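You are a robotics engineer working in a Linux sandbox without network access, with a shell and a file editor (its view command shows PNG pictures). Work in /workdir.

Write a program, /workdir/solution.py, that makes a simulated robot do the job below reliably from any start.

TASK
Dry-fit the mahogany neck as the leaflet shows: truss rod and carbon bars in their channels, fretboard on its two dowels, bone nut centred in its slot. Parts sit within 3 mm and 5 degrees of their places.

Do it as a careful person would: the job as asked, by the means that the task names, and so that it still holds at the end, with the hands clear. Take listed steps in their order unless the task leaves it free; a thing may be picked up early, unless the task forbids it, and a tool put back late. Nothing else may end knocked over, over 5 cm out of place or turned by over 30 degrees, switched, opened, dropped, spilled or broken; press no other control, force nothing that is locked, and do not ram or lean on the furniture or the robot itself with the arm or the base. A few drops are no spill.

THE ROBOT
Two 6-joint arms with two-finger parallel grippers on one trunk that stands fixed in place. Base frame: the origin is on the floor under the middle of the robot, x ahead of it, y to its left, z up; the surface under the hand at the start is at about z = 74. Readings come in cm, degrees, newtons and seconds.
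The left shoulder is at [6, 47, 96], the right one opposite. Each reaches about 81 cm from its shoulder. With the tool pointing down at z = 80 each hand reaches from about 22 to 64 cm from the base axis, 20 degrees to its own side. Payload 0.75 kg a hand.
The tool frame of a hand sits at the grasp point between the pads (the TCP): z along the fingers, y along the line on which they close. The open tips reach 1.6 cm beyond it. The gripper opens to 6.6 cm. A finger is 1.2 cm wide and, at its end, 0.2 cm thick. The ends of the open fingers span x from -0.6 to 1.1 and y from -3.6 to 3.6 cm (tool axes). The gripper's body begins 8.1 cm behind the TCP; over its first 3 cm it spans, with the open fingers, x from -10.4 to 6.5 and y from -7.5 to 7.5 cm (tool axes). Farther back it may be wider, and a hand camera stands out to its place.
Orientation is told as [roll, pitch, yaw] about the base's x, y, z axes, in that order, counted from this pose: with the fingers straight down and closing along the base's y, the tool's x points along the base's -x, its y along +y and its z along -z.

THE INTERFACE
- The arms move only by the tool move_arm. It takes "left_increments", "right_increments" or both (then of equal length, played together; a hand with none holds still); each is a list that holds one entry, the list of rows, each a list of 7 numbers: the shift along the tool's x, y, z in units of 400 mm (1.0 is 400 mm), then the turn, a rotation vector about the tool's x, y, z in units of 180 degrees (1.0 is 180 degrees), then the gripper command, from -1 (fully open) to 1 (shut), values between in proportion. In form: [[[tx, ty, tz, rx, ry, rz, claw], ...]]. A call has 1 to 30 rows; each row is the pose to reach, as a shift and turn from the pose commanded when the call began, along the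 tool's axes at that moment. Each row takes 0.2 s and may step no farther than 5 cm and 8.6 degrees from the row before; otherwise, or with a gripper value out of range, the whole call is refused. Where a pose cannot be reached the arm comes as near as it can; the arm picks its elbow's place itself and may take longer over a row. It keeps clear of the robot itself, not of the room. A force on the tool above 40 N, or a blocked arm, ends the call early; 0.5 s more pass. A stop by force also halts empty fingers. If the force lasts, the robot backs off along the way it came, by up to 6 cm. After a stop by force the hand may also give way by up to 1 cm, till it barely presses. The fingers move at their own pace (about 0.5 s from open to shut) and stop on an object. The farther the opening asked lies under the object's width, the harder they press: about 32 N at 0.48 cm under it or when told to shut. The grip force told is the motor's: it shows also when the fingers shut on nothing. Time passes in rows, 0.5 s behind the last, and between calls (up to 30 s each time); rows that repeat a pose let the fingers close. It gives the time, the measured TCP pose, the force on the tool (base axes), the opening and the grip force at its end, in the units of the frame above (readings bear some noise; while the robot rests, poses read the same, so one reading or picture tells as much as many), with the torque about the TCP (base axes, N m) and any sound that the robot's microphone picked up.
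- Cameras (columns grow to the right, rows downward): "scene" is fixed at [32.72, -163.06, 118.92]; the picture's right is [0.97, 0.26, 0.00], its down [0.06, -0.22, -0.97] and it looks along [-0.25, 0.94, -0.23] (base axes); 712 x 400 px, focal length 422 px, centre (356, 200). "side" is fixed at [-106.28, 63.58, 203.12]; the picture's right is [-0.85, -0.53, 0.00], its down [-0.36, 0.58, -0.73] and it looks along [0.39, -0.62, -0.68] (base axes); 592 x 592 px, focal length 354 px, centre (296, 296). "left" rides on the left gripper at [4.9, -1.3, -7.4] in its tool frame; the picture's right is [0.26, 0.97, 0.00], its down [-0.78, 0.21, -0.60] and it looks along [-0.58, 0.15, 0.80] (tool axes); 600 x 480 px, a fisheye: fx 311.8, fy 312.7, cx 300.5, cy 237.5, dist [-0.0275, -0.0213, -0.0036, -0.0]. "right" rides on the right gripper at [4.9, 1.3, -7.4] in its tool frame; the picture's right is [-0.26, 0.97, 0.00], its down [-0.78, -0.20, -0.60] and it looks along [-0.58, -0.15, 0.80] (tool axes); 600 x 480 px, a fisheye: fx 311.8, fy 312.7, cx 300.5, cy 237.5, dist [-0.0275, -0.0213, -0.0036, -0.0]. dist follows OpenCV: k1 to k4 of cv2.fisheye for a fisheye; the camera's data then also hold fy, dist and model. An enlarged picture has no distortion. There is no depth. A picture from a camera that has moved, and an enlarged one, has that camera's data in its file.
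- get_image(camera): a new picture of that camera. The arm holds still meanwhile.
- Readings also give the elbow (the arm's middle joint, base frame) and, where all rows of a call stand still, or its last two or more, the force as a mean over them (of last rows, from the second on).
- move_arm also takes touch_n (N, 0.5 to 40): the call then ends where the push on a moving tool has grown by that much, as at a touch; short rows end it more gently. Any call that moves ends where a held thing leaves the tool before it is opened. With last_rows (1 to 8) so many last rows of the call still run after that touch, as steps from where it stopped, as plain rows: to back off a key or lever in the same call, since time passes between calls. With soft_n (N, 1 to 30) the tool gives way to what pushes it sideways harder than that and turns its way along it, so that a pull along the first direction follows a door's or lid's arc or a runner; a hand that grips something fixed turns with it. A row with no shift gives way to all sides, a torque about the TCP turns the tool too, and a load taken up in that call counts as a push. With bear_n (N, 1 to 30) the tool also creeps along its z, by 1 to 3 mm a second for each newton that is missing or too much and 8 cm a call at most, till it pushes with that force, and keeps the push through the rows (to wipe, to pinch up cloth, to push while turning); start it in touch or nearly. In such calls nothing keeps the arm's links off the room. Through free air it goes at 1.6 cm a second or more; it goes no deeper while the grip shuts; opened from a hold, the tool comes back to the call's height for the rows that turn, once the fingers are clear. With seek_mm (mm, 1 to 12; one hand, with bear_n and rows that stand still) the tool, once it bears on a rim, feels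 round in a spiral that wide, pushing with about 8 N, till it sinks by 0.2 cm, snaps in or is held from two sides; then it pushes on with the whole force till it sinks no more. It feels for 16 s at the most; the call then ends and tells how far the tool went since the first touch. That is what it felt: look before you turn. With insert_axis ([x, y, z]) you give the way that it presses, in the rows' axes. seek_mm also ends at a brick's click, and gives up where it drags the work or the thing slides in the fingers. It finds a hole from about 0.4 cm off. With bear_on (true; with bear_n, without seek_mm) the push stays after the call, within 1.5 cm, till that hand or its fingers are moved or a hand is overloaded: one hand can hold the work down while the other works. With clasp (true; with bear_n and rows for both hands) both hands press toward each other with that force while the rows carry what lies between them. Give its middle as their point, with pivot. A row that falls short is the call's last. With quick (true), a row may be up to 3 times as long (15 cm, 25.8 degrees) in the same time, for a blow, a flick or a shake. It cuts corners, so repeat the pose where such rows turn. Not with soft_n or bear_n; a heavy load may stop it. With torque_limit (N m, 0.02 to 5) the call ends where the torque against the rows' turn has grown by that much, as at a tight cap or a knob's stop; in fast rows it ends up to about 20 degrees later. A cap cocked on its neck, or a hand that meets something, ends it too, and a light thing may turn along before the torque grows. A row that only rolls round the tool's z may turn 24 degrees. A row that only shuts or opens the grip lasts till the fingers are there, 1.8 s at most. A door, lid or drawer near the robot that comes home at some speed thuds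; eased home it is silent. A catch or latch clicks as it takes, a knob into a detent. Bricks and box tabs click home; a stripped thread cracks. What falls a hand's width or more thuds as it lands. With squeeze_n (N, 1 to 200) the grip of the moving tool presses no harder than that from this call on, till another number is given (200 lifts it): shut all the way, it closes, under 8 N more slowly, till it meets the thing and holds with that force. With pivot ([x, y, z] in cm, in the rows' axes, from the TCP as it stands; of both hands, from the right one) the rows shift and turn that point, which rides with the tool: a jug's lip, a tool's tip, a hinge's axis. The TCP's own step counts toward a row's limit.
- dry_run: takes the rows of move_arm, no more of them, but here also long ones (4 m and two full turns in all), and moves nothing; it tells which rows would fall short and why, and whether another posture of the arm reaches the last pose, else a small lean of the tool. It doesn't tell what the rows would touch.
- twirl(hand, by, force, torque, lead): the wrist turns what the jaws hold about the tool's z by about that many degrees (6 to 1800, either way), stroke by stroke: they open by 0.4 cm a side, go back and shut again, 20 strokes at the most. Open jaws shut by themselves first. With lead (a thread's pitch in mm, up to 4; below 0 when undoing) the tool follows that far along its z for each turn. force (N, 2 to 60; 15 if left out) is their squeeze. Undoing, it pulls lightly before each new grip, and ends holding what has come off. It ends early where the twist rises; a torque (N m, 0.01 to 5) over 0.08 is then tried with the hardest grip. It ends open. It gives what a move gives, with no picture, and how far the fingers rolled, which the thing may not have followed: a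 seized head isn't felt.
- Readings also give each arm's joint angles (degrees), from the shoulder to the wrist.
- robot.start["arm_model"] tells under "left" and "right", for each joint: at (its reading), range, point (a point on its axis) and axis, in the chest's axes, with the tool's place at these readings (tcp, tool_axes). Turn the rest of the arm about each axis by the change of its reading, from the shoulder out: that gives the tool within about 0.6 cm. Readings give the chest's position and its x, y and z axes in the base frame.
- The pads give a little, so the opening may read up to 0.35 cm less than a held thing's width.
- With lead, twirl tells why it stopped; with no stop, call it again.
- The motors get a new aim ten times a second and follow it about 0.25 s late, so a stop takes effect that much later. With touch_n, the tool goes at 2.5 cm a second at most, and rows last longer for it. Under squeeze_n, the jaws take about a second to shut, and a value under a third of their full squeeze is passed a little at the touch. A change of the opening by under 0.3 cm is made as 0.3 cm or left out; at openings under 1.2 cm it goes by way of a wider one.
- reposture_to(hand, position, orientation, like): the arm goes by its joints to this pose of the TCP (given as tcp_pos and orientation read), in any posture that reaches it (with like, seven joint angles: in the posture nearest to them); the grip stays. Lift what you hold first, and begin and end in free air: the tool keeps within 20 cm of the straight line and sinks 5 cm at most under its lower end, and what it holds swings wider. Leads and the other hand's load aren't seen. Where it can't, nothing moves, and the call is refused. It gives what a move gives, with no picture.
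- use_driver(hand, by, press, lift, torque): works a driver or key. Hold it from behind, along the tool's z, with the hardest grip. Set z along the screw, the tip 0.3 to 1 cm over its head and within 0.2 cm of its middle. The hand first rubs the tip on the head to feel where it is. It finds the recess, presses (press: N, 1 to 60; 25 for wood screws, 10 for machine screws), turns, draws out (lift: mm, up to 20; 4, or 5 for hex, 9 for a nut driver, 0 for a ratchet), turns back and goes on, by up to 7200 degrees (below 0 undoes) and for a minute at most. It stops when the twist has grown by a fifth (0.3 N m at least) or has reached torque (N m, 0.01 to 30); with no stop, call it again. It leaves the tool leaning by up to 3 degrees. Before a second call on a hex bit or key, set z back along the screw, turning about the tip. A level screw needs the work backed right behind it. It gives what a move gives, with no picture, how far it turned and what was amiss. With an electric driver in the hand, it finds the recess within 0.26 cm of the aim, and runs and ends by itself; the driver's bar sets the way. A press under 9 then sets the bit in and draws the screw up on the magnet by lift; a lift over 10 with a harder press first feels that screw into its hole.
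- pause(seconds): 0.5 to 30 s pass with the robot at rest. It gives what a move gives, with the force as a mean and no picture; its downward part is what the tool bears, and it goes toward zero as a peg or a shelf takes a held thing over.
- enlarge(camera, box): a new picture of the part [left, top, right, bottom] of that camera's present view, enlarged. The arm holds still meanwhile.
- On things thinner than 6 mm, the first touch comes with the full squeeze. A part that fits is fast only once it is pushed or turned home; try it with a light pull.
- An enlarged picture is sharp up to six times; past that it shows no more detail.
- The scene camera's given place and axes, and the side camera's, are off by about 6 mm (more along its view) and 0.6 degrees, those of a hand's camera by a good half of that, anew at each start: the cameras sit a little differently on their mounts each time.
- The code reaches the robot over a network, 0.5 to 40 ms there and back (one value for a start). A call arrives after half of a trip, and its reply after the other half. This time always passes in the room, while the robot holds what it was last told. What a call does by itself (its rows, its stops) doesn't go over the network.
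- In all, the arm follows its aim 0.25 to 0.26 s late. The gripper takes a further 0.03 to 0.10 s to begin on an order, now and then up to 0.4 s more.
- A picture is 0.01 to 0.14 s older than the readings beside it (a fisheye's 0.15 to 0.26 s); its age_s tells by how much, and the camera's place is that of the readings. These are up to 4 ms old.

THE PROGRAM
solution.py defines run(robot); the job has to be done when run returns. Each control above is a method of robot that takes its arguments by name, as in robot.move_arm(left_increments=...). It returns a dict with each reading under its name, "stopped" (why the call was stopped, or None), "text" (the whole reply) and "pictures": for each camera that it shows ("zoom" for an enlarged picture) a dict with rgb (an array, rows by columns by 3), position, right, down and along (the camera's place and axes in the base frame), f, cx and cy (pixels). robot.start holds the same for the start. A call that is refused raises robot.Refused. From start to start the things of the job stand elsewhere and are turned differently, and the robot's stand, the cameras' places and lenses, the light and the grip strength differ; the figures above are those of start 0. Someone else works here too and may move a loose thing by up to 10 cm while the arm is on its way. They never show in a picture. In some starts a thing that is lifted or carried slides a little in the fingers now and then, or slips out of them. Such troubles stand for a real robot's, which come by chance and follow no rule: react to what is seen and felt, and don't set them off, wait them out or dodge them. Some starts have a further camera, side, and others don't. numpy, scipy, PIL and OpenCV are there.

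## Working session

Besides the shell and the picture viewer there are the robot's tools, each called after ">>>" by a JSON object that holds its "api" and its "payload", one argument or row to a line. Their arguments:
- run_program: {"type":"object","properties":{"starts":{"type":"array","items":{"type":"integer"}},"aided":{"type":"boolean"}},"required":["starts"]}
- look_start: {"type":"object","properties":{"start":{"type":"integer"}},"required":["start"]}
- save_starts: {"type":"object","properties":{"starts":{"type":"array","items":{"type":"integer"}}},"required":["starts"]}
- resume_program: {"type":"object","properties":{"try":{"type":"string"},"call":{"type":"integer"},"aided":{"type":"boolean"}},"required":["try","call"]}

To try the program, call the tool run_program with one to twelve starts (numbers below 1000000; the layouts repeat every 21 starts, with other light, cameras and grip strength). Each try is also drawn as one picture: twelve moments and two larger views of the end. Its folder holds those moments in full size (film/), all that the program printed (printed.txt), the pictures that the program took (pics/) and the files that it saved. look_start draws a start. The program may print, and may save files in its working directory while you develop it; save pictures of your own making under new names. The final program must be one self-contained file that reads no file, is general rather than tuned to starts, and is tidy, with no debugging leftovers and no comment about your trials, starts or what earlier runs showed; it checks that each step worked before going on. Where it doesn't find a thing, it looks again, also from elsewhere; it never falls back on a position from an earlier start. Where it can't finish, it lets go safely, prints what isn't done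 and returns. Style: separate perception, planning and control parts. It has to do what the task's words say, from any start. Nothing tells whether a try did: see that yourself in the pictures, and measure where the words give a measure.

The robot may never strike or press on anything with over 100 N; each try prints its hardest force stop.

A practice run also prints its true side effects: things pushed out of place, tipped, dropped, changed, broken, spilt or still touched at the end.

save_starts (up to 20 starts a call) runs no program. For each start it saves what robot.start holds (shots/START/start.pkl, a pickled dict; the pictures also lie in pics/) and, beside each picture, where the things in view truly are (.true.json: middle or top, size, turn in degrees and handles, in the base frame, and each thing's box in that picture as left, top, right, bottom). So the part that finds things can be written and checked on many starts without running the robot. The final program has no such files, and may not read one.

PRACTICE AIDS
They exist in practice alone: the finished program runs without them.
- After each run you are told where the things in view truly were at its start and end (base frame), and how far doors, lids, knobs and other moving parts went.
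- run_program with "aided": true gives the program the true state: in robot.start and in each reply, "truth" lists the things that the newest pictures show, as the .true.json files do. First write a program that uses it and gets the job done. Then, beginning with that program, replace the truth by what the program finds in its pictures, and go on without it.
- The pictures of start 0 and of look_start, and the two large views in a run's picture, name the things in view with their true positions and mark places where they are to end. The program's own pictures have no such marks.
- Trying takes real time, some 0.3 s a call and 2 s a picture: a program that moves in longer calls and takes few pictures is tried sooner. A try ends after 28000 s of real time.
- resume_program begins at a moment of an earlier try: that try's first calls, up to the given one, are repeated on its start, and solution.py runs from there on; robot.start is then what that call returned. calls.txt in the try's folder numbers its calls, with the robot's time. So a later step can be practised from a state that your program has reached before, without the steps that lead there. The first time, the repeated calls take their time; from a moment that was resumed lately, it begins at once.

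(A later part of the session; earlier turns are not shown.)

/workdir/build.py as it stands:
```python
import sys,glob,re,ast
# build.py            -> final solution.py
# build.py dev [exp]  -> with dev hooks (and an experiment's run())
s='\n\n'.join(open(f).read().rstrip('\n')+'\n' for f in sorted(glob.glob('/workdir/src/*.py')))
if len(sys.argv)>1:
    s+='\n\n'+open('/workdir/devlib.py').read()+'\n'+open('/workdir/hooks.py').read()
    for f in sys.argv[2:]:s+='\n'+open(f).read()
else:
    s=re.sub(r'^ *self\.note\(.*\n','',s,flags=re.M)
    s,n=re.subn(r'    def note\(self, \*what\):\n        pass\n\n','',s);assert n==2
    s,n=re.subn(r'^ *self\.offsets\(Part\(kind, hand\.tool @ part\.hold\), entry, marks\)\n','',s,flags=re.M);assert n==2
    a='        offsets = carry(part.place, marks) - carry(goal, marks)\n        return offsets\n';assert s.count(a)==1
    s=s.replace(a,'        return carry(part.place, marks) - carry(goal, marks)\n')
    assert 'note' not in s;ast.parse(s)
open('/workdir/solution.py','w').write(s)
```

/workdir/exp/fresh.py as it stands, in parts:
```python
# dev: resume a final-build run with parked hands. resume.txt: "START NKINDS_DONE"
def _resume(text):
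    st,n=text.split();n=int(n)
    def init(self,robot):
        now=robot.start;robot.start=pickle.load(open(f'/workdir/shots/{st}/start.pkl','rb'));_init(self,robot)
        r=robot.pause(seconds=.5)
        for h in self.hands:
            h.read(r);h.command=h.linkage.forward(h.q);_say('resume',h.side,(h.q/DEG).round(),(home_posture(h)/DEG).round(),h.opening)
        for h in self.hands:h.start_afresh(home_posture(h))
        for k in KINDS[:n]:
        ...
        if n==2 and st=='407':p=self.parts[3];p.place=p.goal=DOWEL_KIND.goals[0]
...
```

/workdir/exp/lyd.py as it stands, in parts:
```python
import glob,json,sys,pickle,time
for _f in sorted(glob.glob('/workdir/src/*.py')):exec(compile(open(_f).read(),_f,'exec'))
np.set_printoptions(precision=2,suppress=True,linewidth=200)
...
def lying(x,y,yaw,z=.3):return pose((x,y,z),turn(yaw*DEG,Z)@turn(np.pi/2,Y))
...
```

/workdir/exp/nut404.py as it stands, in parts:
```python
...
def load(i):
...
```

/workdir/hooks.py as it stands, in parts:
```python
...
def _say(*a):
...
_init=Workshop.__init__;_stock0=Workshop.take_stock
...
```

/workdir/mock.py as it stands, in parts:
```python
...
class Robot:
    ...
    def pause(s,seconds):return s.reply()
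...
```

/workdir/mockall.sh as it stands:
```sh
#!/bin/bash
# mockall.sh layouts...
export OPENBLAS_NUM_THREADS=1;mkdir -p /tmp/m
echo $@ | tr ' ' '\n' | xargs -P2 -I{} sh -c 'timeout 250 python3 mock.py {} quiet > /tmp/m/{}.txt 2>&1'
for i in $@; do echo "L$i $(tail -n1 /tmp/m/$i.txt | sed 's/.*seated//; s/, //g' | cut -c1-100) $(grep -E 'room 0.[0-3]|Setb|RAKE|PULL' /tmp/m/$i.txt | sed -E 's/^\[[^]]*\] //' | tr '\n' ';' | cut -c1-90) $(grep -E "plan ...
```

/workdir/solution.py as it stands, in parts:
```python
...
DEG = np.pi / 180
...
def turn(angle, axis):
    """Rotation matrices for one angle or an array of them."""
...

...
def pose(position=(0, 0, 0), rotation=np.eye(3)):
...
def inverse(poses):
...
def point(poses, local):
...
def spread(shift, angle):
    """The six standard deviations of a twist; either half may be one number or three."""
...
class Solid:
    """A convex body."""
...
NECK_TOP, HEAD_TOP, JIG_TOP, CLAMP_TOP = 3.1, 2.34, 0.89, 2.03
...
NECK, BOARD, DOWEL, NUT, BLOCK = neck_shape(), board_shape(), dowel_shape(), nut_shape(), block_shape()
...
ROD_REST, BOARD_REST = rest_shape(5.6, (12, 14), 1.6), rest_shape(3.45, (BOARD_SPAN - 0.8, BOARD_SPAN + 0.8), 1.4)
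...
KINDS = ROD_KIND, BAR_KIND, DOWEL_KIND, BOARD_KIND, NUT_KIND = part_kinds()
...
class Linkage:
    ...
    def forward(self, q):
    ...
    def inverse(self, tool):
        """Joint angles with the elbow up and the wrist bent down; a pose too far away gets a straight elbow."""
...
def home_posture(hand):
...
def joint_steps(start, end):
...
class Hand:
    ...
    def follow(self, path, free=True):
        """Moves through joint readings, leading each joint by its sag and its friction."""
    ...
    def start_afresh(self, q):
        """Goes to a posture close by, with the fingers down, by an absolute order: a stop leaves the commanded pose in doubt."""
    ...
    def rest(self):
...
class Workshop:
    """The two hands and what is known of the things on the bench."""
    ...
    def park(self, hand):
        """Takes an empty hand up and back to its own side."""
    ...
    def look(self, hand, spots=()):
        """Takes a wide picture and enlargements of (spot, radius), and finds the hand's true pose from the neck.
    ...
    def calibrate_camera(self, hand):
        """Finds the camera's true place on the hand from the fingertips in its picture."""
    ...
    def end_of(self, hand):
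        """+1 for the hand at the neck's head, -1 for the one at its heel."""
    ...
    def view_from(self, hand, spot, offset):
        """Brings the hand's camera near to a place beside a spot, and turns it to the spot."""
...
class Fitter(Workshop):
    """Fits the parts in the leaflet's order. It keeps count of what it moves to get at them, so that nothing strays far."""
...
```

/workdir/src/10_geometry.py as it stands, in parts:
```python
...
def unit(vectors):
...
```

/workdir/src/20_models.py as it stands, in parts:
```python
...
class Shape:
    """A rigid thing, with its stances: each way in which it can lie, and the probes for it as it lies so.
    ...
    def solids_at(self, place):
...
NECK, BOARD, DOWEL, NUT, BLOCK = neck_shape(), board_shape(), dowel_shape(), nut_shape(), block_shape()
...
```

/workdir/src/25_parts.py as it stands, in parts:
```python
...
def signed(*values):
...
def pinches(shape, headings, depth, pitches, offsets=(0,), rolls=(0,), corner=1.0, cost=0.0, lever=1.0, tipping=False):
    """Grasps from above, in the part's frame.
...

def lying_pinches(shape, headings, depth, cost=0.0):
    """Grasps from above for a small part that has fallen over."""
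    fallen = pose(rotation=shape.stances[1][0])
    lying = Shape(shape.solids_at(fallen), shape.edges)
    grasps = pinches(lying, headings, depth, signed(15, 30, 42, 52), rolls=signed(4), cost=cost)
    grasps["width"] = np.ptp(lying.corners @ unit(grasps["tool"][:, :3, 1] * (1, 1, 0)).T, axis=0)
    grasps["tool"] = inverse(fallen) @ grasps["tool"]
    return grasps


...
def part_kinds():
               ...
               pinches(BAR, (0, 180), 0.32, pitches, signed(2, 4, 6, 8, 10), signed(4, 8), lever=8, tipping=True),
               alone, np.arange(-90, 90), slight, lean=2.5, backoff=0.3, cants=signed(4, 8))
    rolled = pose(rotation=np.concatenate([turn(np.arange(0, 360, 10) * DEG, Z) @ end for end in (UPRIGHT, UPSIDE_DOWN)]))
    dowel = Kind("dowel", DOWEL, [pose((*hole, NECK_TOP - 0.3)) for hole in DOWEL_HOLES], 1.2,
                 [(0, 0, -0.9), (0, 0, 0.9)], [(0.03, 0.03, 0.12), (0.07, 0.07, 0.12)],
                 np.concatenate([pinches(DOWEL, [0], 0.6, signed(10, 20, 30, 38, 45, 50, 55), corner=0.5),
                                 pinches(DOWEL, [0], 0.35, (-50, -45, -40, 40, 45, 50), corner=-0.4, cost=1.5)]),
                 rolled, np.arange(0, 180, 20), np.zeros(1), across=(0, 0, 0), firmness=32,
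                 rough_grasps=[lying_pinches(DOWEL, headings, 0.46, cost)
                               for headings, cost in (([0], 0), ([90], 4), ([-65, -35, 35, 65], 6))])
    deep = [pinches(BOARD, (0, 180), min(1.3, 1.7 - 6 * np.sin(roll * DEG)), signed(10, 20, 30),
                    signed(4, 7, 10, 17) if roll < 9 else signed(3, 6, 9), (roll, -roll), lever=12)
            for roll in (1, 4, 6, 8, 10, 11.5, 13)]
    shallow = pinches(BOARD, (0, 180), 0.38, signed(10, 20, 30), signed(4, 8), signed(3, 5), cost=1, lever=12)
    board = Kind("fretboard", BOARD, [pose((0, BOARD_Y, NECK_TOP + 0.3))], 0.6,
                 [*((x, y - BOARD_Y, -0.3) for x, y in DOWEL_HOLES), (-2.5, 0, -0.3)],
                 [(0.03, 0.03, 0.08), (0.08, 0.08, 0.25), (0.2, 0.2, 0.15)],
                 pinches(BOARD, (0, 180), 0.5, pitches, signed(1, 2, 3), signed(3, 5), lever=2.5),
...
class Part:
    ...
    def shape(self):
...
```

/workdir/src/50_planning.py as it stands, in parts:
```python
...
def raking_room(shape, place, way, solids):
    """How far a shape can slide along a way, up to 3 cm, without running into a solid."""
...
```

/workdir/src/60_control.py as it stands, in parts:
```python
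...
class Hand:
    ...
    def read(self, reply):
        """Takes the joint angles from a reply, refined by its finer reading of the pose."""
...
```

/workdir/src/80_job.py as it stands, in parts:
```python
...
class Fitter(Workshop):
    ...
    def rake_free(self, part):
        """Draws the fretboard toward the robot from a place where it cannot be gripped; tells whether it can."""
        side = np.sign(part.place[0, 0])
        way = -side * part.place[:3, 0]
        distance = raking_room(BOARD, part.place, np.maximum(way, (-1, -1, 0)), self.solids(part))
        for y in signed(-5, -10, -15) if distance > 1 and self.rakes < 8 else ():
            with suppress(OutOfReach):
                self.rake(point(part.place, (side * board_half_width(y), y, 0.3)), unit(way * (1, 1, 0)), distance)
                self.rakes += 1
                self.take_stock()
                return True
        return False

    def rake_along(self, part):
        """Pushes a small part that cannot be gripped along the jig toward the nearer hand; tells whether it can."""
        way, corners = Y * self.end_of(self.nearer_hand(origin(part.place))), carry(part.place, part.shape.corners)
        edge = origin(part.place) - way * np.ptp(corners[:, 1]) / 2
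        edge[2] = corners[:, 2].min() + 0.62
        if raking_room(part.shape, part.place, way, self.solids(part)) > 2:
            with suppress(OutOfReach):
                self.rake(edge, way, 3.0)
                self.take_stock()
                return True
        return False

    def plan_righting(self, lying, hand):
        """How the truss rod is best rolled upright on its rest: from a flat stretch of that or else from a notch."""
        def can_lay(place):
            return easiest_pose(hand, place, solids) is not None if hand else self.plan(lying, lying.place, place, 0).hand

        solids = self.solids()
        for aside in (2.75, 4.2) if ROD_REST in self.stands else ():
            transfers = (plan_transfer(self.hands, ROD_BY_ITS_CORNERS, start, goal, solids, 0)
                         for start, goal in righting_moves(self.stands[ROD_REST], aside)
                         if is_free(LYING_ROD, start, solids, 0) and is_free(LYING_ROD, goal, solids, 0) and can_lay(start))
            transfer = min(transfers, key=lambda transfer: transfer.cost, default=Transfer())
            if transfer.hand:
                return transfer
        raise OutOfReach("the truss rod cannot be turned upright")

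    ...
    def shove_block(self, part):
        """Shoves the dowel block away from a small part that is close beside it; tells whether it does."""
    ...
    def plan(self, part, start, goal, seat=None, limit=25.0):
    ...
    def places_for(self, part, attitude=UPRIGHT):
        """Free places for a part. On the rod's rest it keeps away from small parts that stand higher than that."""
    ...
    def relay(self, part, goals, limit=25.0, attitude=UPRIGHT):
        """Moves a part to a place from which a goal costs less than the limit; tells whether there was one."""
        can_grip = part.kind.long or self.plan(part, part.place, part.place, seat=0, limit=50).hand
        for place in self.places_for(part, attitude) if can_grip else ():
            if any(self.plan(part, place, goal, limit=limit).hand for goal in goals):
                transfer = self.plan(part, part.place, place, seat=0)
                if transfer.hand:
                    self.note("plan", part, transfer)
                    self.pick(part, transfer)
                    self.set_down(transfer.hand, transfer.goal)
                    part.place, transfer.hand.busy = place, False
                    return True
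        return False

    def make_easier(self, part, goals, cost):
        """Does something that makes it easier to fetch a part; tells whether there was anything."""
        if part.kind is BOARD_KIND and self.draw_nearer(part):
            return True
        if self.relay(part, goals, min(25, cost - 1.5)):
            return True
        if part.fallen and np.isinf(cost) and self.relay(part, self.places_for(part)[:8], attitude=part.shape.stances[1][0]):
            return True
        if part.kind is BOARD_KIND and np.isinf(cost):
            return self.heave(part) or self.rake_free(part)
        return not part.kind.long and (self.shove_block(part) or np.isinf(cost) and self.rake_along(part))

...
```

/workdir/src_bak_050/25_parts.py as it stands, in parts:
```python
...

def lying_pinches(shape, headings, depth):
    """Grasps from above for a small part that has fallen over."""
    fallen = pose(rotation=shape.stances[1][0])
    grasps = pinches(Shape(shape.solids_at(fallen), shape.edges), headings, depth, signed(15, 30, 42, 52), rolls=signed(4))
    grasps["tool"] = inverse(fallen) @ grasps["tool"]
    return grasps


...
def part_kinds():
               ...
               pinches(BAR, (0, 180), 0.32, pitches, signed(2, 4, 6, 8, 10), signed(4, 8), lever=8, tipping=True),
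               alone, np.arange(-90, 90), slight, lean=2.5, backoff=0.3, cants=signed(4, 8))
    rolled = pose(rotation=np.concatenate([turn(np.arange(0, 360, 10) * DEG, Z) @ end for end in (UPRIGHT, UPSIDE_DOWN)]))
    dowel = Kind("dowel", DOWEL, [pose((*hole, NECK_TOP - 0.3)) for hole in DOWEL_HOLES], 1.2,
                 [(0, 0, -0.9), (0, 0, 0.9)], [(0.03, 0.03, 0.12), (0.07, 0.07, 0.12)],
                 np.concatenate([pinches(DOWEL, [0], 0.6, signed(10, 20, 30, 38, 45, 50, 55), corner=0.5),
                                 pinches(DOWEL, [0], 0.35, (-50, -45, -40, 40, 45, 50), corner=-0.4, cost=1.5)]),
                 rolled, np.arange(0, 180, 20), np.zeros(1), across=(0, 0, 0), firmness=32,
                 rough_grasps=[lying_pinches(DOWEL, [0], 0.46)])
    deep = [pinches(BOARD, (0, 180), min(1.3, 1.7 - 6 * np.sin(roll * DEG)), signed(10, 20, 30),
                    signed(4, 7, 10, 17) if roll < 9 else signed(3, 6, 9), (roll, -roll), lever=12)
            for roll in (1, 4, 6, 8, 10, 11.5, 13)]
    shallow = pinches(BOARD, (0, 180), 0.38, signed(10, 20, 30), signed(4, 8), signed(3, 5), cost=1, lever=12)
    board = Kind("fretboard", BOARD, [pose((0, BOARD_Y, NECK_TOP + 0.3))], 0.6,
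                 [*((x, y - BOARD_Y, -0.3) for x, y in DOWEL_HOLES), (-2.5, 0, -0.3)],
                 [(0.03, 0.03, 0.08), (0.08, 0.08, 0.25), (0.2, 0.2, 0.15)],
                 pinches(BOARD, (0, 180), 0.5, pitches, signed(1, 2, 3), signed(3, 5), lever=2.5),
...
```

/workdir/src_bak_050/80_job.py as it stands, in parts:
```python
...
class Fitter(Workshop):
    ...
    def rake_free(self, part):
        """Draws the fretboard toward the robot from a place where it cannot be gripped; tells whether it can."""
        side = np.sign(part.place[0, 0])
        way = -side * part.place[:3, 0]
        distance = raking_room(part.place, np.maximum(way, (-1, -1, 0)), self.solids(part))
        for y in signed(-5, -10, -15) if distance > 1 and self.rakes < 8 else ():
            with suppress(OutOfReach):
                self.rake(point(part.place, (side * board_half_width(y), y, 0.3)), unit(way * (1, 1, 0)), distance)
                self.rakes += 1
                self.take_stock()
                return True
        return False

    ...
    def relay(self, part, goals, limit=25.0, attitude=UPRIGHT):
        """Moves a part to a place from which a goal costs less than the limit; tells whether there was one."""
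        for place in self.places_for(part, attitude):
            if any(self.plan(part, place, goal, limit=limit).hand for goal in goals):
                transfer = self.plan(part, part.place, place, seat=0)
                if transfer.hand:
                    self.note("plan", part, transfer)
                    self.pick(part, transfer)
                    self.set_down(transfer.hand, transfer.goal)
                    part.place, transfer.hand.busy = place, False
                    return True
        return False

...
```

```bash
cd /workdir; cp final_050.py.txt solution.py; grep -vE "^\[[^]]*\]   (look|first|cand)" runs/053_start407/out.txt | cut -c1-230 | head -100
```

```text
[  0 c1 0s] resume right [ 19. -29. 127.   0.  80.  19.] [ 19. -27. 127.  -0.  80.  19.] 6.55
[  0 c1 0s] resume left [-19. -27. 128.   0.  79. -19.] [-19. -27. 127.   0.  80. -19.] 6.6
[  1 c9 6s] mount [0.13 -0.06 -0.37][0.1 0.1 -0.2] ((0, 0, 0), np.float64(0.9545454545454546))
[ 13 c69 61s] mount [0.38 -0.22 -0.67][0.2 0 -0.2] ((0, 0, 0), np.float64(0.9772727272727273))
[ 26 c121 136s] found fretboard (13.08 -1.20 1.53) y-1.5 p0.1 r0.0
[ 30 c130 167s] inspect nut sup 0.84/300 x 0.60/73 (-21.45 32.19 0.83) y23.6 p-0.2 r0.1 d  w 6.60 
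[ 31 c130 167s] found nut (-21.45 32.19 0.83) y23.6 p-0.2 r0.1
[ 35 c140 182s] inspect dowel sup 0.76/132 x 0.77/48 (7.33 11.98 0.27) y47.1 p80.4 r-6.8 d  w 6.55 
[ 36 c140 182s] found dowel (7.33 11.98 0.27) y47.1 p80.4 r-6.8
[ 37 c140 183s] plan dowel NONE
Setback: the dowel is out of reach.
[ 57 c245 306s] found fretboard (13.06 -1.18 1.45) y-1.6 p0.0 r0.0
[ 61 c254 339s] inspect nut sup 0.82/299 x 0.62/73 (-21.47 32.22 0.91) y23.6 p-0.1 r0.1 d  w 6.60 
[ 62 c254 339s] found nut (-21.47 32.22 0.91) y23.6 p-0.1 r0.1
[ 66 c264 355s] inspect dowel sup 0.92/132 x 0.91/44 (7.34 11.93 0.31) y89.4 p76.5 r-13.4 d  w 6.55 
[ 67 c264 355s] found dowel (7.34 11.93 0.31) y89.4 p76.5 r-13.4
[ 68 c264 367s] plan dowel right cost 8.8 tip [0.34 0.18 -0.16] z [0.61 -0.74 -0.28] y [0.42 0 0.91] q [41 65 48 -14 33 -161] [49 50 79 41 49 83] to (-20.00 16.00 0.31) y0.0
[ 72 c279 392s] measure dowel sup 0.90/138 x 0.81/52 (7.34 11.94 0.26) y-84.0 p84.5 r5.5 d [0 0.01 -0.05][0.3 -1.1 0] w 2.85 
      land 31/-35 27/45 16/17 6/18 9/-2      land 8/-25 20/-23 8/-35 21/-26 20/-26 17/-30 21/-28 28/-24 16/-31 19/-34 23/-30 22/-33 20/-33 24/-33 19/-37 24/-35 27/-33 35/-29 29/-33 26/-35 26/-37 20/-41 34/-32 34/-34 30/-38 29/-39 

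[ 92 c428 605s] found fretboard (13.08 -1.15 1.58) y-1.7 p-0.0 r2.8
[ 96 c438 637s] inspect nut sup 0.83/300 x 0.62/73 (-21.50 32.29 0.88) y23.6 p-0.2 r0.1 d  w 6.60 
[ 97 c438 637s] found nut (-21.50 32.29 0.88) y23.6 p-0.2 r0.1
[101 c448 653s] inspect dowel sup 0.85/132 x 0.84/44 (7.34 11.99 0.30) y-61.4 p87.1 r2.6 d  w 6.55 
[102 c448 653s] found dowel (7.34 11.99 0.30) y-61.4 p87.1 r2.6
[103 c448 665s] plan dowel right cost 8.8 tip [0.4 0.05 -0.17] z [0.43 -0.86 -0.27] y [0.42 -0.07 0.9] q [42 66 47 -18 34 -159] [48 49 85 53 45 67] to (-20.00 16.00 0.31) y180.0
[107 c463 692s] measure dowel sup 0.89/141 x 0.78/55 (7.35 12.00 0.25) y84.0 p83.1 r-6.8 d [0 0 -0.05][0.3 0.6 0] w 2.85 
      land 31/-30 61/26 16/-3 4/-5      land 11/-34 18/-34 17/-39 9/-44 23/-37 30/-36 29/-38 33/-36 31/-38 25/-42 21/-43 28/-42 28/-43 36/-40 30/-45 30/-43 33/-43 41/-41 34/-44 42/-43 34/-47 35/-49 39/-48 34/-52 40/-50 31/-59 40/-

[127 c611 900s] found fretboard (13.05 -1.14 1.60) y-1.6 p0.0 r1.8
[131 c621 934s] inspect nut sup 0.86/300 x 0.66/73 (-21.50 32.28 0.89) y23.6 p-0.1 r0.2 d  w 6.60 
[132 c621 934s] found nut (-21.50 32.28 0.89) y23.6 p-0.1 r0.2
[136 c631 949s] inspect dowel sup 0.91/132 x 0.86/44 (7.34 11.99 0.31) y-93.8 p82.1 r7.9 d  w 6.55 
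[137 c631 949s] found dowel (7.34 11.99 0.31) y-93.8 p82.1 r7.9
[138 c631 960s] plan dowel right cost 9.1 tip [0.34 0.18 -0.16] z [0.61 -0.74 -0.28] y [0.42 0 0.91] q [40 65 47 -10 33 -165] [49 50 79 41 49 83] to (-20.00 16.00 0.31) y0.0
[142 c647 987s] measure dowel sup 0.86/168 x 0.87/68 (7.35 12.01 0.27) y-94.7 p81.6 r8.4 d [0 0.02 -0.04][0.1 0.5 -0.4] w 2.85 
      land 39/-31 57/-30 17/29 12/10 11/23 8/-13      land 10/7 14/9 14/-28 11/3 8/-4
[143 c659 1000s] gripped 0.00
Setback: the right hand has lost its part.
Not fitted: dowel.
[143 c666 1010s] END
```

```bash
cd /workdir && cp -r src src_try_053 && cp src_bak_050/50_planning.py src/50_planning.py && cat > /tmp/e7.py <<'EOF'
import re
def sub(p,a,b):
    p='/workdir/src/'+p;s=open(p).read();assert s.count(a)==1,(p,a,s.count(a));open(p,'w').write(s.replace(a,b))
sub('25_parts.py','def lying_pinches(shape, headings, depth, cost=0.0):','def lying_pinches(shape, headings, depth):')
sub('25_parts.py','''    lying = Shape(shape.solids_at(fallen), shape.edges)
    grasps = pinches(lying, headings, depth, signed(15, 30, 42, 52), rolls=signed(4), cost=cost)
    grasps["width"] = np.ptp(lying.corners @ unit(grasps["tool"][:, :3, 1] * (1, 1, 0)).T, axis=0)
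''','''    grasps = pinches(Shape(shape.solids_at(fallen), shape.edges), headings, depth, signed(15, 30, 42, 52), rolls=signed(4))
''')
sub('25_parts.py','''[lying_pinches(DOWEL, headings, 0.46, cost)
                               for headings, cost in (([0], 0), ([90], 4), ([-65, -35, 35, 65], 6))])''','[lying_pinches(DOWEL, [0], 0.46)])')
s=open('/workdir/src/80_job.py').read();i=s.index('    def rake_along');j=s.index('    def plan_righting');sub('80_job.py',s[i:j],'')
sub('80_job.py','raking_room(BOARD, part.place','raking_room(part.place')
sub('80_job.py','(self.shove_block(part) or np.isinf(cost) and self.rake_along(part))','self.shove_block(part)')
sub('80_job.py','''        can_grip = part.kind.long or self.plan(part, part.place, part.place, seat=0, limit=50).hand
        for place in self.places_for(part, attitude) if can_grip else ():
''','''        for place in self.places_for(part, attitude):
''')
EOF
python3 /tmp/e7.py; diff -r src src_bak_050
for d in runs/0[34]*_start*; do s=${d##*start}; l=$((s%21)); if [ $l = 8 -o $l = 3 ] && [ -f $d/out.txt ]; then grep -A4 -E "measure dowel .*\((5\.[6-9]|6\.[0-2])" $d/out.txt | grep -E "land|gripped|Setb|HALT" | head -3 | cut -c1-200 | sed "s|^|$d L$l |"; fi; done
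```

```text
diff -r src/25_parts.py src_bak_050/25_parts.py
163,164c163
<     While it is held: its pose in the tool frame, its width between the pads, where it was taken from, and how far
<     it has been seen to drift on its way into its seat.
---
>     While it is held: its pose in the tool frame, its width between the pads, and where it was taken from.
174d172
<     drift: np.ndarray = None
diff -r src/80_job.py src_bak_050/80_job.py
27,28c27
<         narrow = kind is DOWEL_KIND and hand.opening < part.width + 1.8
<         above = 0.9 + part.width * abs(tool[2, 1]) + 0.5 * narrow
---
>         above = 0.9 + part.width * abs(tool[2, 1])
36,37c35
<         hand.held, part.hold = part, flush_hold(hold, kind.shape) if any(kind.cants) else hold
<         part.home, part.drift = part.place, np.zeros(3)
---
>         hand.held, part.hold, part.home = part, flush_hold(hold, kind.shape) if any(kind.cants) else hold, part.place
150c148
<         for slides in range(3 if inside > 0.04 else 0):
---
>         for _ in range(3 if inside > 0.04 else 0):
154,156d151
<             if not slides:
<                 drift = part.drift + offsets[:2].mean(axis=0) * (0.85, 0.4 * (height > 0.17), 0)
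<                 part.drift = np.clip(drift, (-0.5, -0.1, 0), (0.5, 0.1, 0))
193a189
>         drift = np.zeros(3)
198c194
<                 self.hover(hand, shifted(entry, aside - part.drift), marks, 0.15, 1)
---
>                 self.hover(hand, shifted(entry, aside - drift), marks, 0.15, 1)
203c199
<                 self.hover(hand, shifted(entry, scatter(kind.across, attempt) - part.drift), marks, 0.2, 1)
---
>                 self.hover(hand, shifted(entry, scatter(kind.across, attempt)), marks, 0.2, 1)
209c205
<                 part.drift = np.clip(part.drift + 0.5 * self.offsets(part, goal, marks)[0] * (1, 1, 0), -0.25, 0.25)
---
>                 drift = np.clip(drift + 0.5 * self.offsets(part, goal, marks)[0] * (1, 1, 0), -0.25, 0.25)
runs/036_start50 L8       land 19/-41 52/5 20/40 28/42 13/35 15/23 22/-29 7/29 2/1      land 5/15 5/-19 2/-9 5/11 9/14 5/1
runs/036_start50 L8 [158 c551 1042s] gripped 0.45 33N
runs/038_start87 L3       land 10/-8 68/25 27/29 16/19 9/-24 6/-2      land 7/17 9/-16 14/-26 9/-17 13/-21 4/6
runs/038_start87 L3 [159 c536 1087s] gripped 0.48 23N
runs/039_start113 L8       land 28/-41 73/24 23/38 12/26 5/16 5/-3      land 3/1
runs/039_start113 L8 [164 c532 1173s] gripped 0.48 26N
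runs/042_start108 L3       land 30/29 37/13 24/6 16/7 7/8      land 8/-9 16/-21 2/-9 15/12 22/12 18/12 18/12 20/12 12/-0
runs/042_start108 L3 [159 c526 1286s] gripped 0.46 25N
runs/043_start129 L3       land 22/15 47/13 9/-4      land 9/1 4/-7 4/-8 11/14 6/14 3/9 4/-1
runs/043_start129 L3 [204 c701 1534s] gripped 0.46 34N
runs/043_start134 L8       land 27/44 50/9 39/-24 18/-8 16/18 12/-4      land 8/-8 10/-9 15/24 11/2 13/4 11/-33 7/8 6/2
runs/043_start134 L8 [219 c774 1592s] gripped 0.46 22N
runs/045_start218 L8       land 13/13 46/-22 25/30 29/63 7/9      land 9/16 5/19 7/7 5/-9 7/-10 22/-40 1/-2
runs/045_start218 L8 [167 c578 1426s] gripped 0.47 28N
```

```bash
cd /workdir && export OPENBLAS_NUM_THREADS=1 && timeout 200 bash mockall.sh 5 8; echo "404 4" > resume.txt && python3 build.py dev exp/fresh.py && python3 -c "import ast;ast.parse(open('solution.py').read())"
```

```text
L5  [1111111] RAKE 2.8 right;room 0.15; right cost 3.6 [-.05 .62 -.79] y [1 0 -.07];
L8  [1111111] RAKE 3.1 right;room 0.3; left cost 2.1 [.06 .5 -.86] y [1 0 .07];
```

>>> {"api": "resume_program", "payload": {
  "try": "050_start404",
  "call": 1360
}}

```text
start 404: the program ran to its end; ended at 2343 s after 159 calls; force stops 0; side effects: none; picture: runs/054_start404/film.png
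truly, at the start (base frame, cm): blue truss rod middle [49.9, -21.6, 75.8], turned -93.0 degrees; carbon bar middle [41.5, -21.2, 75.7], turned -93.0 degrees; carbon bar middle [45.7, -21.4, 75.7], turned -93.0 degrees; dotted fretboard middle [69.4, -21.9, 75.7], turned -90.0 degrees; black dowel middle [37.0, 18.0, 74.9], turned 50.0 degrees; black dowel middle [52.6, 5.7, 74.9], turned 41.0 degrees; bone top nut middle [47.7, -10.8, 75.5], turned -96.0 degrees; dowel block middle [44.5, 9.0, 75.0], turned -90.0 degrees; rod rest middle [45.7, -21.4, 74.8], turned -93.0 degrees; brown pickup box lid flap middle [54.5, 31.2, 74.1], turned to 0.0 degrees (shut 90.0, open 0.0); mahogany neck middle [58.0, -15.4, 76.0], turned -90.0 degrees; gold speed knob middle [42.7, -57.3, 76.5], turned 90.0 degrees; brown pickup box right lid wing middle [43.3, 40.7, 74.1], turned to 0.0 degrees (shut 90.0, open 0.0); gold speed knob middle [48.5, -57.3, 76.5], turned 90.0 degrees
truly, at the end (base frame, cm): blue truss rod middle [58.0, -25.9, 76.6], turned -90.0 degrees; carbon bar middle [56.8, -24.0, 76.7], turned -90.0 degrees; carbon bar middle [59.2, -24.0, 76.7], turned -90.0 degrees; dotted fretboard middle [58.0, -24.2, 77.4], turned -90.0 degrees; black dowel middle [59.2, -2.4, 76.8], turned -13.0 degrees; bone top nut middle [38.1, -3.3, 74.6], turned 0.0 degrees; brown pickup box right lid wing middle [43.3, 40.7, 74.1], turned to 0.0 degrees (shut 90.0, open 0.0); brown pickup box right back ear middle [42.2, 51.4, 74.1], turned to 0.0 degrees (shut 90.0, open 0.0); gold speed knob middle [42.7, -57.3, 76.5], turned 90.0 degrees; gold speed knob middle [42.7, -62.5, 76.5], turned 90.0 degrees; gold speed knob middle [48.5, -57.3, 76.5], turned 90.0 degrees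; rod rest middle [45.7, -21.4, 74.8], turned -93.0 degrees; brown pickup box right side middle [42.2, 62.2, 74.1], turned to 0.0 degrees (shut 90.0, open 0.0); brown pickup box lid middle [54.5, 41.0, 74.1], turned to 0.0 degrees (shut 90.0, open 0.0); brown pickup box lid flap middle [54.5, 31.2, 74.1], turned to 0.0 degrees (shut 90.0, open 0.0); cream switch tip middle [48.5, -62.5, 77.0], turned 90.0 degrees
truly, parts that move: brown pickup box lid flap turns from 90 (shut) to 0 (open) degrees: 0 at the start, 0 to 0 on the way, 0 at the end; brown pickup box right lid wing turns from 90 (shut) to 0 (open) degrees: 0 at the start, 0 to 0 on the way, 0 at the end; brown pickup box right back ear turns from 90 (shut) to 0 (open) degrees: 0 at the start, 0 to 0 on the way, 0 at the end; brown pickup box right side turns from 90 (shut) to 0 (open) degrees: 0 at the start, 0 to 0 on the way, 0 at the end; brown pickup box lid turns from 90 (shut) to 0 (open) degrees: 0 at the start, 0 to 0 on the way, 0 at the end; brown pickup box back wall turns from 90 (shut) to 0 (open) degrees: -0 at the start, -0 to -0 on the way, -0 at the end; brown pickup box left lid wing turns from 90 (shut) to 0 (open) degrees: 0 at the start, 0 to 0 on the way, 0 at the end
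```

```bash
cd /workdir; cp final_050.py.txt solution.py; grep -vE "^\[[^]]*\]   (look)" runs/054_start404/out.txt | cut -c1-200 | head -60
```

```text
[  0 c1 1692s] resume right [ 19. -29. 129.   1.  79.  20.] [ 19. -27. 127.  -0.  80.  19.] 6.59
[  0 c1 1692s] resume left [-19. -26. 128.  -0.  79. -19.] [-19. -27. 127.   0.  80. -19.] 6.59
[  1 c9 1698s] mount [0 0.08 0.28][-0.2 0.1 0.2] ((0, 0, 0), np.float64(1.0))
[  2 c10 1701s]   first right n1 sup 0.94/69 x 0.50/2 d [59.05 -8.93 73.65 -2.5   0.56  2.81] [] eye [ 33. -23. 103.]
[  3 c15 1704s] mount [0 0.07 0.28][-0.2 0.1 0.2] ((0, 0, 0), np.float64(1.0))
[  4 c16 1706s]   first right n1 sup 0.88/59 x 0.60/5 d [57.74 -9.16 74.33 -2.58 -0.13  2.68] [] eye [ 37. -31. 103.]
[  5 c21 1710s] mount [0.01 0.07 0.27][-0.2 0.1 0.2] ((0, 0, 0), np.float64(1.0))
[  6 c22 1714s]   first right n1 sup 0.13/127 x 0.29/17 d [ 46.04 -15.68  73.65   1.86   0.43   4.09] [] eye [ 30. -15. 104.]
[  7 c27 1719s] mount [0.01 0.07 0.28][-0.2 0.1 0.2] ((0, 0, 0), np.float64(1.0))
[  8 c28 1722s]   first right n1 sup 0.34/76 x 0.50/6 d [ 51.81 -20.31  74.03   1.97  -0.52   4.99] [] eye [ 34. -39. 104.]
[  9 c33 1726s] mount [0 0.07 0.28][-0.2 0.1 0.2] ((0, 0, 0), np.float64(1.0))
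[ 10 c34 1728s]   first right n1 sup 0.88/97 x 0.83/6 d [58.58 -8.73 73.93 -3.02  0.16  2.64] [] eye [ 39. -18. 102.]
[ 11 c39 1732s] mount [0 0.07 0.28][-0.2 0.2 0.2] ((0, 0, 0), np.float64(1.0))
[ 12 c40 1736s]   first right n1 sup 0.55/31 x 0.00/2 d [  -2.31   29.65   72.74   -1.18   -2.9  -177.28] [] eye [ 25. -27. 106.]
Setback: the neck was not found.
[ 13 c48 1742s] mount [0 0.08 0.28][-0.2 0.1 0.2] ((0, 0, 0), np.float64(1.0))
[ 14 c49 1744s]   first right n1 sup 0.94/69 x 0.67/3 d [58.54 -8.21 73.95 -2.93  0.32  2.5 ] [] eye [ 34. -23. 103.]
[ 15 c54 1747s] mount [0 0.07 0.28][-0.2 0.1 0.2] ((0, 0, 0), np.float64(1.0))
[ 16 c55 1750s]   first right n1 sup 0.87/61 x 0.67/6 d [57.62 -8.81 74.44 -2.75 -0.16  2.63] [] eye [ 37. -31. 103.]
[ 17 c60 1754s] mount [0.01 0.07 0.27][-0.2 0.1 0.2] ((0, 0, 0), np.float64(1.0))
[ 18 c61 1757s]   first right n1 sup 0.11/76 x 0.67/3 d [ -22.3    18.58   72.93    0.6    -5.63 -179.35] [] eye [ 30. -15. 104.]
[ 19 c66 1762s] mount [0.01 0.07 0.28][-0.2 0.1 0.2] ((0, 0, 0), np.float64(1.0))
[ 20 c67 1765s]   first right n1 sup 0.32/78 x 0.50/6 d [ 51.37 -20.47  74.23   2.01  -0.65   4.82] [] eye [ 34. -39. 104.]
[ 21 c72 1770s] mount [0 0.07 0.28][-0.2 0.1 0.2] ((0, 0, 0), np.float64(1.0))
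[ 22 c73 1772s]   first right n1 sup 0.85/97 x 0.83/6 d [58.73 -8.68 73.85 -3.04  0.26  2.61] [] eye [ 39. -19. 102.]
[ 23 c78 1776s] mount [0 0.07 0.28][-0.2 0.1 0.2] ((0, 0, 0), np.float64(1.0))
[ 24 c79 1779s]   first right n1 sup 0.14/105 x 0.00/5 d [ -23.65   17.21   74.09   -1.1     2.68 -175.76] [] eye [ 25. -27. 106.]
Setback: the neck was not found.
[ 25 c87 1786s] mount [0.01 0.08 0.28][-0.2 0.1 0.2] ((0, 0, 0), np.float64(1.0))
[ 26 c88 1788s]   first right n1 sup 0.94/70 x 0.50/2 d [58.51 -8.44 73.91 -2.81  0.27  2.6 ] [] eye [ 34. -23. 103.]
[ 27 c93 1791s] mount [0 0.07 0.28][-0.2 0.1 0.2] ((0, 0, 0), np.float64(1.0))
[ 28 c94 1793s]   first right n1 sup 0.88/59 x 0.60/5 d [58.25 -9.04 74.06 -2.64  0.17  2.68] [] eye [ 37. -31. 103.]
[ 29 c99 1797s] mount [0.01 0.07 0.27][-0.2 0.1 0.2] ((0, 0, 0), np.float64(1.0))
[ 30 c100 1800s]   first right n1 sup 0.12/129 x 0.12/17 d [ 42.97 -14.67  74.72   1.04  -1.47   3.96] [] eye [ 31. -15. 104.]
[ 31 c105 1805s] mount [0.01 0.07 0.28][-0.2 0.1 0.2] ((0, 0, 0), np.float64(1.0))
[ 32 c106 1809s]   first right n1 sup 0.33/76 x 0.50/6 d [ 52.19 -21.37  73.62   2.43  -0.04   4.65] [] eye [ 34. -39. 104.]
[ 33 c111 1813s] mount [0.01 0.08 0.27][-0.2 0.1 0.2] ((0, 0, 0), np.float64(1.0))
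[ 34 c112 1815s]   first right n1 sup 0.88/94 x 0.80/5 d [58.29 -8.62 74.05 -3.08  0.01  2.59] [] eye [ 39. -19. 102.]
[ 35 c117 1819s] mount [0 0.07 0.28][-0.2 0.2 0.2] ((0, 0, 0), np.float64(1.0))
[ 36 c118 1822s]   first right n1 sup 0.62/26 x 0.50/2 d [  -3.3    33.97   71.56    0.13   -7.35 -179.51] [] eye [ 25. -27. 106.]
Setback: the neck was not found.
[ 37 c126 1829s] mount [0 0.08 0.28][-0.2 0.1 0.2] ((0, 0, 0), np.float64(1.0))
[ 38 c127 1831s]   first right n1 sup 0.94/69 x 0.50/2 d [58.63 -8.8  73.8  -2.6   0.29  2.75] [] eye [ 34. -23. 103.]
[ 39 c132 1835s] mount [0 0.07 0.28][-0.2 0.1 0.2] ((0, 0, 0), np.float64(1.0))
[ 40 c133 1837s]   first right n1 sup 0.89/61 x 0.60/5 d [58.17 -8.98 74.11 -2.71  0.11  2.63] [] eye [ 37. -31. 103.]
[ 41 c138 1841s] mount [0.01 0.07 0.27][-0.2 0.1 0.2] ((0, 0, 0), np.float64(1.0))
[ 42 c139 1845s]   first right n1 sup 0.08/133 x 0.18/17 d [ 43.7  -17.86  73.93   2.82  -1.02   5.73] [] eye [ 31. -15. 104.]
[ 43 c144 1850s] mount [0 0.07 0.28][-0.2 0.1 0.2] ((0, 0, 0), np.float64(1.0))
[ 44 c145 1853s]   first right n1 sup 0.35/78 x 0.50/6 d [ 51.5  -20.16  74.16   1.81  -0.68   4.91] [] eye [ 34. -38. 104.]
[ 45 c150 1858s] mount [0 0.07 0.27][-0.2 0.1 0.2] ((0, 0, 0), np.float64(1.0))
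[ 46 c151 1860s]   first right n1 sup 0.88/95 x 0.83/6 d [58.78 -8.79 73.81 -2.96  0.28  2.66] [] eye [ 39. -19. 102.]
[ 47 c156 1864s] mount [0 0.07 0.28][-0.2 0.2 0.2] ((0, 0, 0), np.float64(1.0))
[ 48 c157 1868s]   first right n1 sup 0.62/26 x 0.50/2 d [  -3.61   34.11   71.55    0.11   -7.33 -179.51] [] eye [ 25. -27. 106.]
Setback: the neck was not found.
Not fitted: nut.
[ 48 c159 1871s] END
```

```bash
cd /workdir && sed -n '/^class Calibration/,$p' src/40_calibration.py; for d in runs/04*_start*; do s=${d##*start}; [ $((s%21)) = 5 ] && ls $d/dbg/state_* | tail -2; done; grep -n -A22 "^def search_neck" src/30_perception.py; grep -n "NECK_SURROUND" src/*.py
```

```text
class Calibration:
    """Maps joint readings to the true tool pose in the neck frame, and learns from every look at the neck.

    The model has a base pose, joint offsets, sag under gravity and a tool offset. What it leaves over is
    interpolated between looks from similar postures. Old looks count less, since the neck may get nudged.
    """
    PRIOR = np.r_[spread((8, 8, 0.7), (0.4, 0.4, 8)), spread(2.5 * DEG, 2.5), np.array([0.4, 0.4, 2, 2]) * DEG / 40,
                  spread(0.08, 0.15)]
    LOCAL = np.diag(spread(0.05, 0.1) ** 2)
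    NOISE = np.diag(spread(0.012, 0.03) ** 2)
    AGEING = np.diag(spread(0.012, 0.02) ** 2)

    def __init__(self, linkage, base):
        self.linkage, self.base = linkage, base
        self.values, self.covariance = np.zeros(len(self.PRIOR)), np.diag(self.PRIOR ** 2)
        self.postures, self.tools, self.errors, self.weights = np.zeros((0, 6)), [], [], np.zeros((0, 6))

    def mounting(self, values=None):
        values = self.values if values is None else values
        return twisted(self.base, values[:6], point(self.base, self.linkage.shoulder))

    def slack(self, q, values):
        tool, points, axes = self.linkage.chain(q)
        arms = np.cross(axes, point(tool, (0, 0, -10))[..., None, :] - points)[..., 2]
        return values[6:12] - arms * np.r_[0, values[12:16], 0]

    def modelled(self, q, values):
        tool = self.linkage.forward(q + self.slack(q, values))
        return self.mounting(values) @ tool @ twisted(np.eye(4), values[16:], np.zeros(3))

    def kinship(self, q):
        apart = (q[..., None, :] - self.postures) / (np.array([20, 20, 25, 35, 35, 60]) * DEG)
        return np.exp(-0.5 * dot(apart, apart))

    def tool(self, q):
        tool = self.modelled(q, self.values)
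        return twisted(tool, self.kinship(q) @ self.weights @ self.LOCAL, origin(tool))

    def joints(self, tool, rounds=4):
        """The readings at which the tool truly has these poses."""
        back = inverse(self.mounting())
        wanted = self.linkage.inverse(back @ tool)
        q = wanted - self.values[6:12]
        for _ in range(rounds):
            q = q + (wanted - self.linkage.inverse(back @ self.tool(q)) + np.pi) % (2 * np.pi) - np.pi
        return q

    def slopes(self, q):
        tool = self.modelled(q, self.values)
        return np.stack([twist_between(tool, self.modelled(q, self.values + step), origin(tool)) / step.sum()
                         for step in np.diag(self.PRIOR * 1e-3)], axis=-1)

    def doubt(self, q):
        """The covariance of the tool's pose, for twists about the TCP."""
        slopes = self.slopes(q)
        return slopes @ self.covariance @ slopes.T + 2 * self.LOCAL

    def learn(self, q, tool, covariance):
        self.postures = np.vstack([self.postures, q])
        self.tools.append(tool)
        self.errors = [error + self.AGEING for error in self.errors] + [covariance + self.NOISE]
        if len(self.tools) > 50:
            spare = np.triu(self.kinship(self.postures), 1).sum(axis=1).argmax()
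            self.postures = np.delete(self.postures, spare, axis=0)
            del self.tools[spare], self.errors[spare]
        trust = np.linalg.inv(np.kron(self.kinship(self.postures), self.LOCAL) + block_diag(*self.errors))
        for last in (False, False, False, True):
            modelled = self.modelled(self.postures, self.values)
            misses = twist_between(modelled, np.array(self.tools), origin(modelled)).ravel()
            if last:
                self.weights = (trust @ misses).reshape(-1, 6)
                return
            slopes = self.slopes(self.postures).reshape(len(misses), -1)
            self.covariance = np.linalg.inv(slopes.T @ trust @ slopes + np.diag(self.PRIOR ** -2))
            self.values = self.values + self.covariance @ (slopes.T @ trust @ misses - self.values / self.PRIOR ** 2)
runs/042_start110/dbg/state_861.pkl
runs/042_start110/dbg/state_965.pkl
runs/043_start131/dbg/state_793.pkl
runs/043_start131/dbg/state_888.pkl
runs/044_start194/dbg/state_851.pkl
runs/044_start194/dbg/state_976.pkl
runs/045_start215/dbg/state_877.pkl
runs/045_start215/dbg/state_926.pkl
212:def search_neck(view, guess, shift, yaws, pitches, cell):
213-    """Correlates the neck's edges with a picture laid flat; returns the neck's pose as that view has it."""
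214-    eye, camera = point(inverse(guess), view.eye), view.place
215-    view.place = inverse(guess) @ camera
216-    edges = NECK.edges[NECK.edges["spacing"] >= cell]
217-    facing = dot(edges["faces"], (edges["point"] - eye)[:, None]) < 0
218-    edges = edges[(facing[:, 0] != facing[:, 1]) & ~NECK.solids[1].hides(eye, edges["point"], -0.04)]
219-    flat = eye + (edges["point"] - eye) * ((NECK_TOP - eye[2]) / (edges["point"][:, 2:] - eye[2]))
220-    low, high = flat.min(axis=0)[:2] - cell, flat.max(axis=0)[:2] + cell
221-    template = np.zeros((*np.ceil((high - low) / cell).astype(int), 2), np.float32)
222-    np.add.at(template, tuple(np.round((flat[:, :2] - low) / cell).astype(int).T),
223-              unit(edges["inward"][:, :2]) * (1, 3) * np.sign(edges["contrast"][:, :1]))
224-    grid = plane_grid((low[0] - shift, high[0] + shift), (low[1] - shift, high[1] + shift), NECK_TOP, cell)
225-    clear = finger_free(view).astype(np.float32)
226-    start, best = view.place, (-np.inf, None)
227-    for yaw, pitch in itertools.product(yaws, pitches):
228-        view.place = twisted(start, (0, 0, 0, pitch * DEG, 0, yaw * DEG), eye)
229-        pixels = view.pixels(grid).astype(np.float32)
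230-        light = cv2.GaussianBlur(log_colour(view.colours(pixels)) @ np.float32(LIGHT), (0, 0), 1.2)
231-        slope = np.stack(np.gradient(light), axis=-1)
232-        slope *= (cv2.remap(clear, pixels, None, cv2.INTER_NEAREST) / (norm(slope) + 0.03))[..., None]
233-        _, score, _, corner = cv2.minMaxLoc(cv2.matchTemplate(slope, template, cv2.TM_CCORR))
234-        if score > best[0]:
src/20_models.py:220:NECK_SURROUND = Shape(NECK.solids, NECK.edges[(NECK.edges["point"][:, 2] < CLAMP_TOP) | (NECK.edges["point"][:, 1] > 17)],
src/70_workshop.py:150:        fits = (fit_shape([wide], shape, pose(), spread(0.4, 0.6), narrowing(0.5), wide.eye) for shape in (NECK, NECK_SURROUND))
```

```bash
cd /workdir && cat > exp/seed.py <<'EOF'
# dev: resume 050_start404 with parked hands, calibration seeded from another run of that layout
def _resume(text):
    S=pickle.load(open('/workdir/runs/045_start215/dbg/state_926.pkl','rb'))
    def init(self,robot):
        robot.start=pickle.load(open('/workdir/shots/404/start.pkl','rb'));_init(self,robot)
        r=robot.pause(seconds=.5)
        for h in self.hands:h.read(r);h.command=h.linkage.forward(h.q)
        for h in self.hands:h.start_afresh(home_posture(h))
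        for k in KINDS[:4]:
            for p,g in zip([p for p in self.parts if p.kind is k],k.goals):p.place=p.goal=g
        self.leaflet=Solid(S['leaflet']);self.stands={s:p for s,p in zip((BLOCK,ROD_REST,BOARD_REST),S['stands']) if p is not None}
        for h,d in zip(self.hands,S['hands']):
            c=h.calibration;vars(c).update(d['cal']);c.errors=[e+np.diag(spread(.8,1.)**2) for e in c.errors];c.covariance=c.covariance*4
            side=np.sign(h.linkage.shoulder[1]);h.follow(joint_steps(h.q,h.linkage.inverse(pose((40,side*16-8,98),turn(np.pi-14*DEG,Y)))));h.rest()
            _say('cam',self.calibrate_camera(h))
            for y in(21,15,25,19):
                spot=np.array([0,y*self.end_of(h)-3,NECK_TOP]);self.view_from(h,spot,np.array([-2*(y-19),0,26.]))
                self.look(h,[(point(pose(),(0,v,NECK_TOP)),7) for v in((13,26) if self.end_of(h)>0 else(-29,-22))])
            self.park(h)
    Workshop.__init__=init;Workshop.knows_neck=lambda s,h:True
Fitter.PATIENCE=3
EOF
python3 build.py dev exp/seed.py && python3 -c "import ast;ast.parse(open('solution.py').read())"
```

```text
(no output)
```

>>> {"api": "resume_program", "payload": {
  "try": "050_start404",
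  "call": 1360
}}

```text
start 404: the program ran to its end; ended at 2651 s after 310 calls; force stops 0; side effects: none; picture: runs/055_start404/film.png
truly, at the start (base frame, cm): blue truss rod middle [49.9, -21.6, 75.8], turned -93.0 degrees; carbon bar middle [41.5, -21.2, 75.7], turned -93.0 degrees; carbon bar middle [45.7, -21.4, 75.7], turned -93.0 degrees; dotted fretboard middle [69.4, -21.9, 75.7], turned -90.0 degrees; black dowel middle [37.0, 18.0, 74.9], turned 50.0 degrees; black dowel middle [52.6, 5.7, 74.9], turned 41.0 degrees; bone top nut middle [47.7, -10.8, 75.5], turned -96.0 degrees; dowel block middle [44.5, 9.0, 75.0], turned -90.0 degrees; rod rest middle [45.7, -21.4, 74.8], turned -93.0 degrees; brown pickup box lid flap middle [54.5, 31.2, 74.1], turned to 0.0 degrees (shut 90.0, open 0.0); mahogany neck middle [58.0, -15.4, 76.0], turned -90.0 degrees; gold speed knob middle [42.7, -57.3, 76.5], turned 90.0 degrees; brown pickup box right lid wing middle [43.3, 40.7, 74.1], turned to 0.0 degrees (shut 90.0, open 0.0); gold speed knob middle [48.5, -57.3, 76.5], turned 90.0 degrees
truly, at the end (base frame, cm): dotted fretboard middle [58.0, -24.2, 77.4], turned -90.0 degrees; bone top nut middle [57.9, -0.2, 77.4], turned 0.0 degrees; brown pickup box right lid wing middle [43.3, 40.7, 74.1], turned to 0.0 degrees (shut 90.0, open 0.0); gold speed knob middle [42.7, -57.3, 76.5], turned 90.0 degrees; gold speed knob middle [42.7, -62.5, 76.5], turned 90.0 degrees; gold speed knob middle [48.5, -57.3, 76.5], turned 90.0 degrees; rod rest middle [45.7, -21.4, 74.8], turned -93.0 degrees; brown pickup box lid middle [54.5, 41.0, 74.1], turned to 0.0 degrees (shut 90.0, open 0.0); brown pickup box lid flap middle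 [54.5, 31.2, 74.1], turned to 0.0 degrees (shut 90.0, open 0.0); cream switch tip middle [48.5, -62.5, 77.0], turned 90.0 degrees; brown pickup box back wall middle [54.5, 51.3, 74.1], turned to -0.0 degrees (shut 90.0, open 0.0); gold speed knob middle [42.7, -67.7, 76.5], turned 90.0 degrees; thumbwheel post middle [54.3, -57.5, 76.5], turned 90.0 degrees; thumbwheel post middle [54.3, -62.5, 76.5], turned 90.0 degrees; dowel block middle [44.5, 9.0, 75.0], turned -90.0 degrees; brown pickup box middle [54.5, 62.2, 74.1], turned -180.0 degrees
truly, parts that move: brown pickup box lid flap turns from 90 (shut) to 0 (open) degrees: 0 at the start, 0 to 0 on the way, 0 at the end; brown pickup box right lid wing turns from 90 (shut) to 0 (open) degrees: 0 at the start, 0 to 0 on the way, 0 at the end; brown pickup box right back ear turns from 90 (shut) to 0 (open) degrees: 0 at the start, 0 to 0 on the way, 0 at the end; brown pickup box right side turns from 90 (shut) to 0 (open) degrees: 0 at the start, 0 to 0 on the way, 0 at the end; brown pickup box lid turns from 90 (shut) to 0 (open) degrees: 0 at the start, 0 to 0 on the way, 0 at the end; brown pickup box back wall turns from 90 (shut) to 0 (open) degrees: -0 at the start, -0 to -0 on the way, -0 at the end; brown pickup box left lid wing turns from 90 (shut) to 0 (open) degrees: 0 at the start, 0 to 0 on the way, 0 at the end; brown pickup box left back ear turns from 90 (shut) to 0 (open) degrees: 0 at the start, 0 to 0 on the way, 0 at the end
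```

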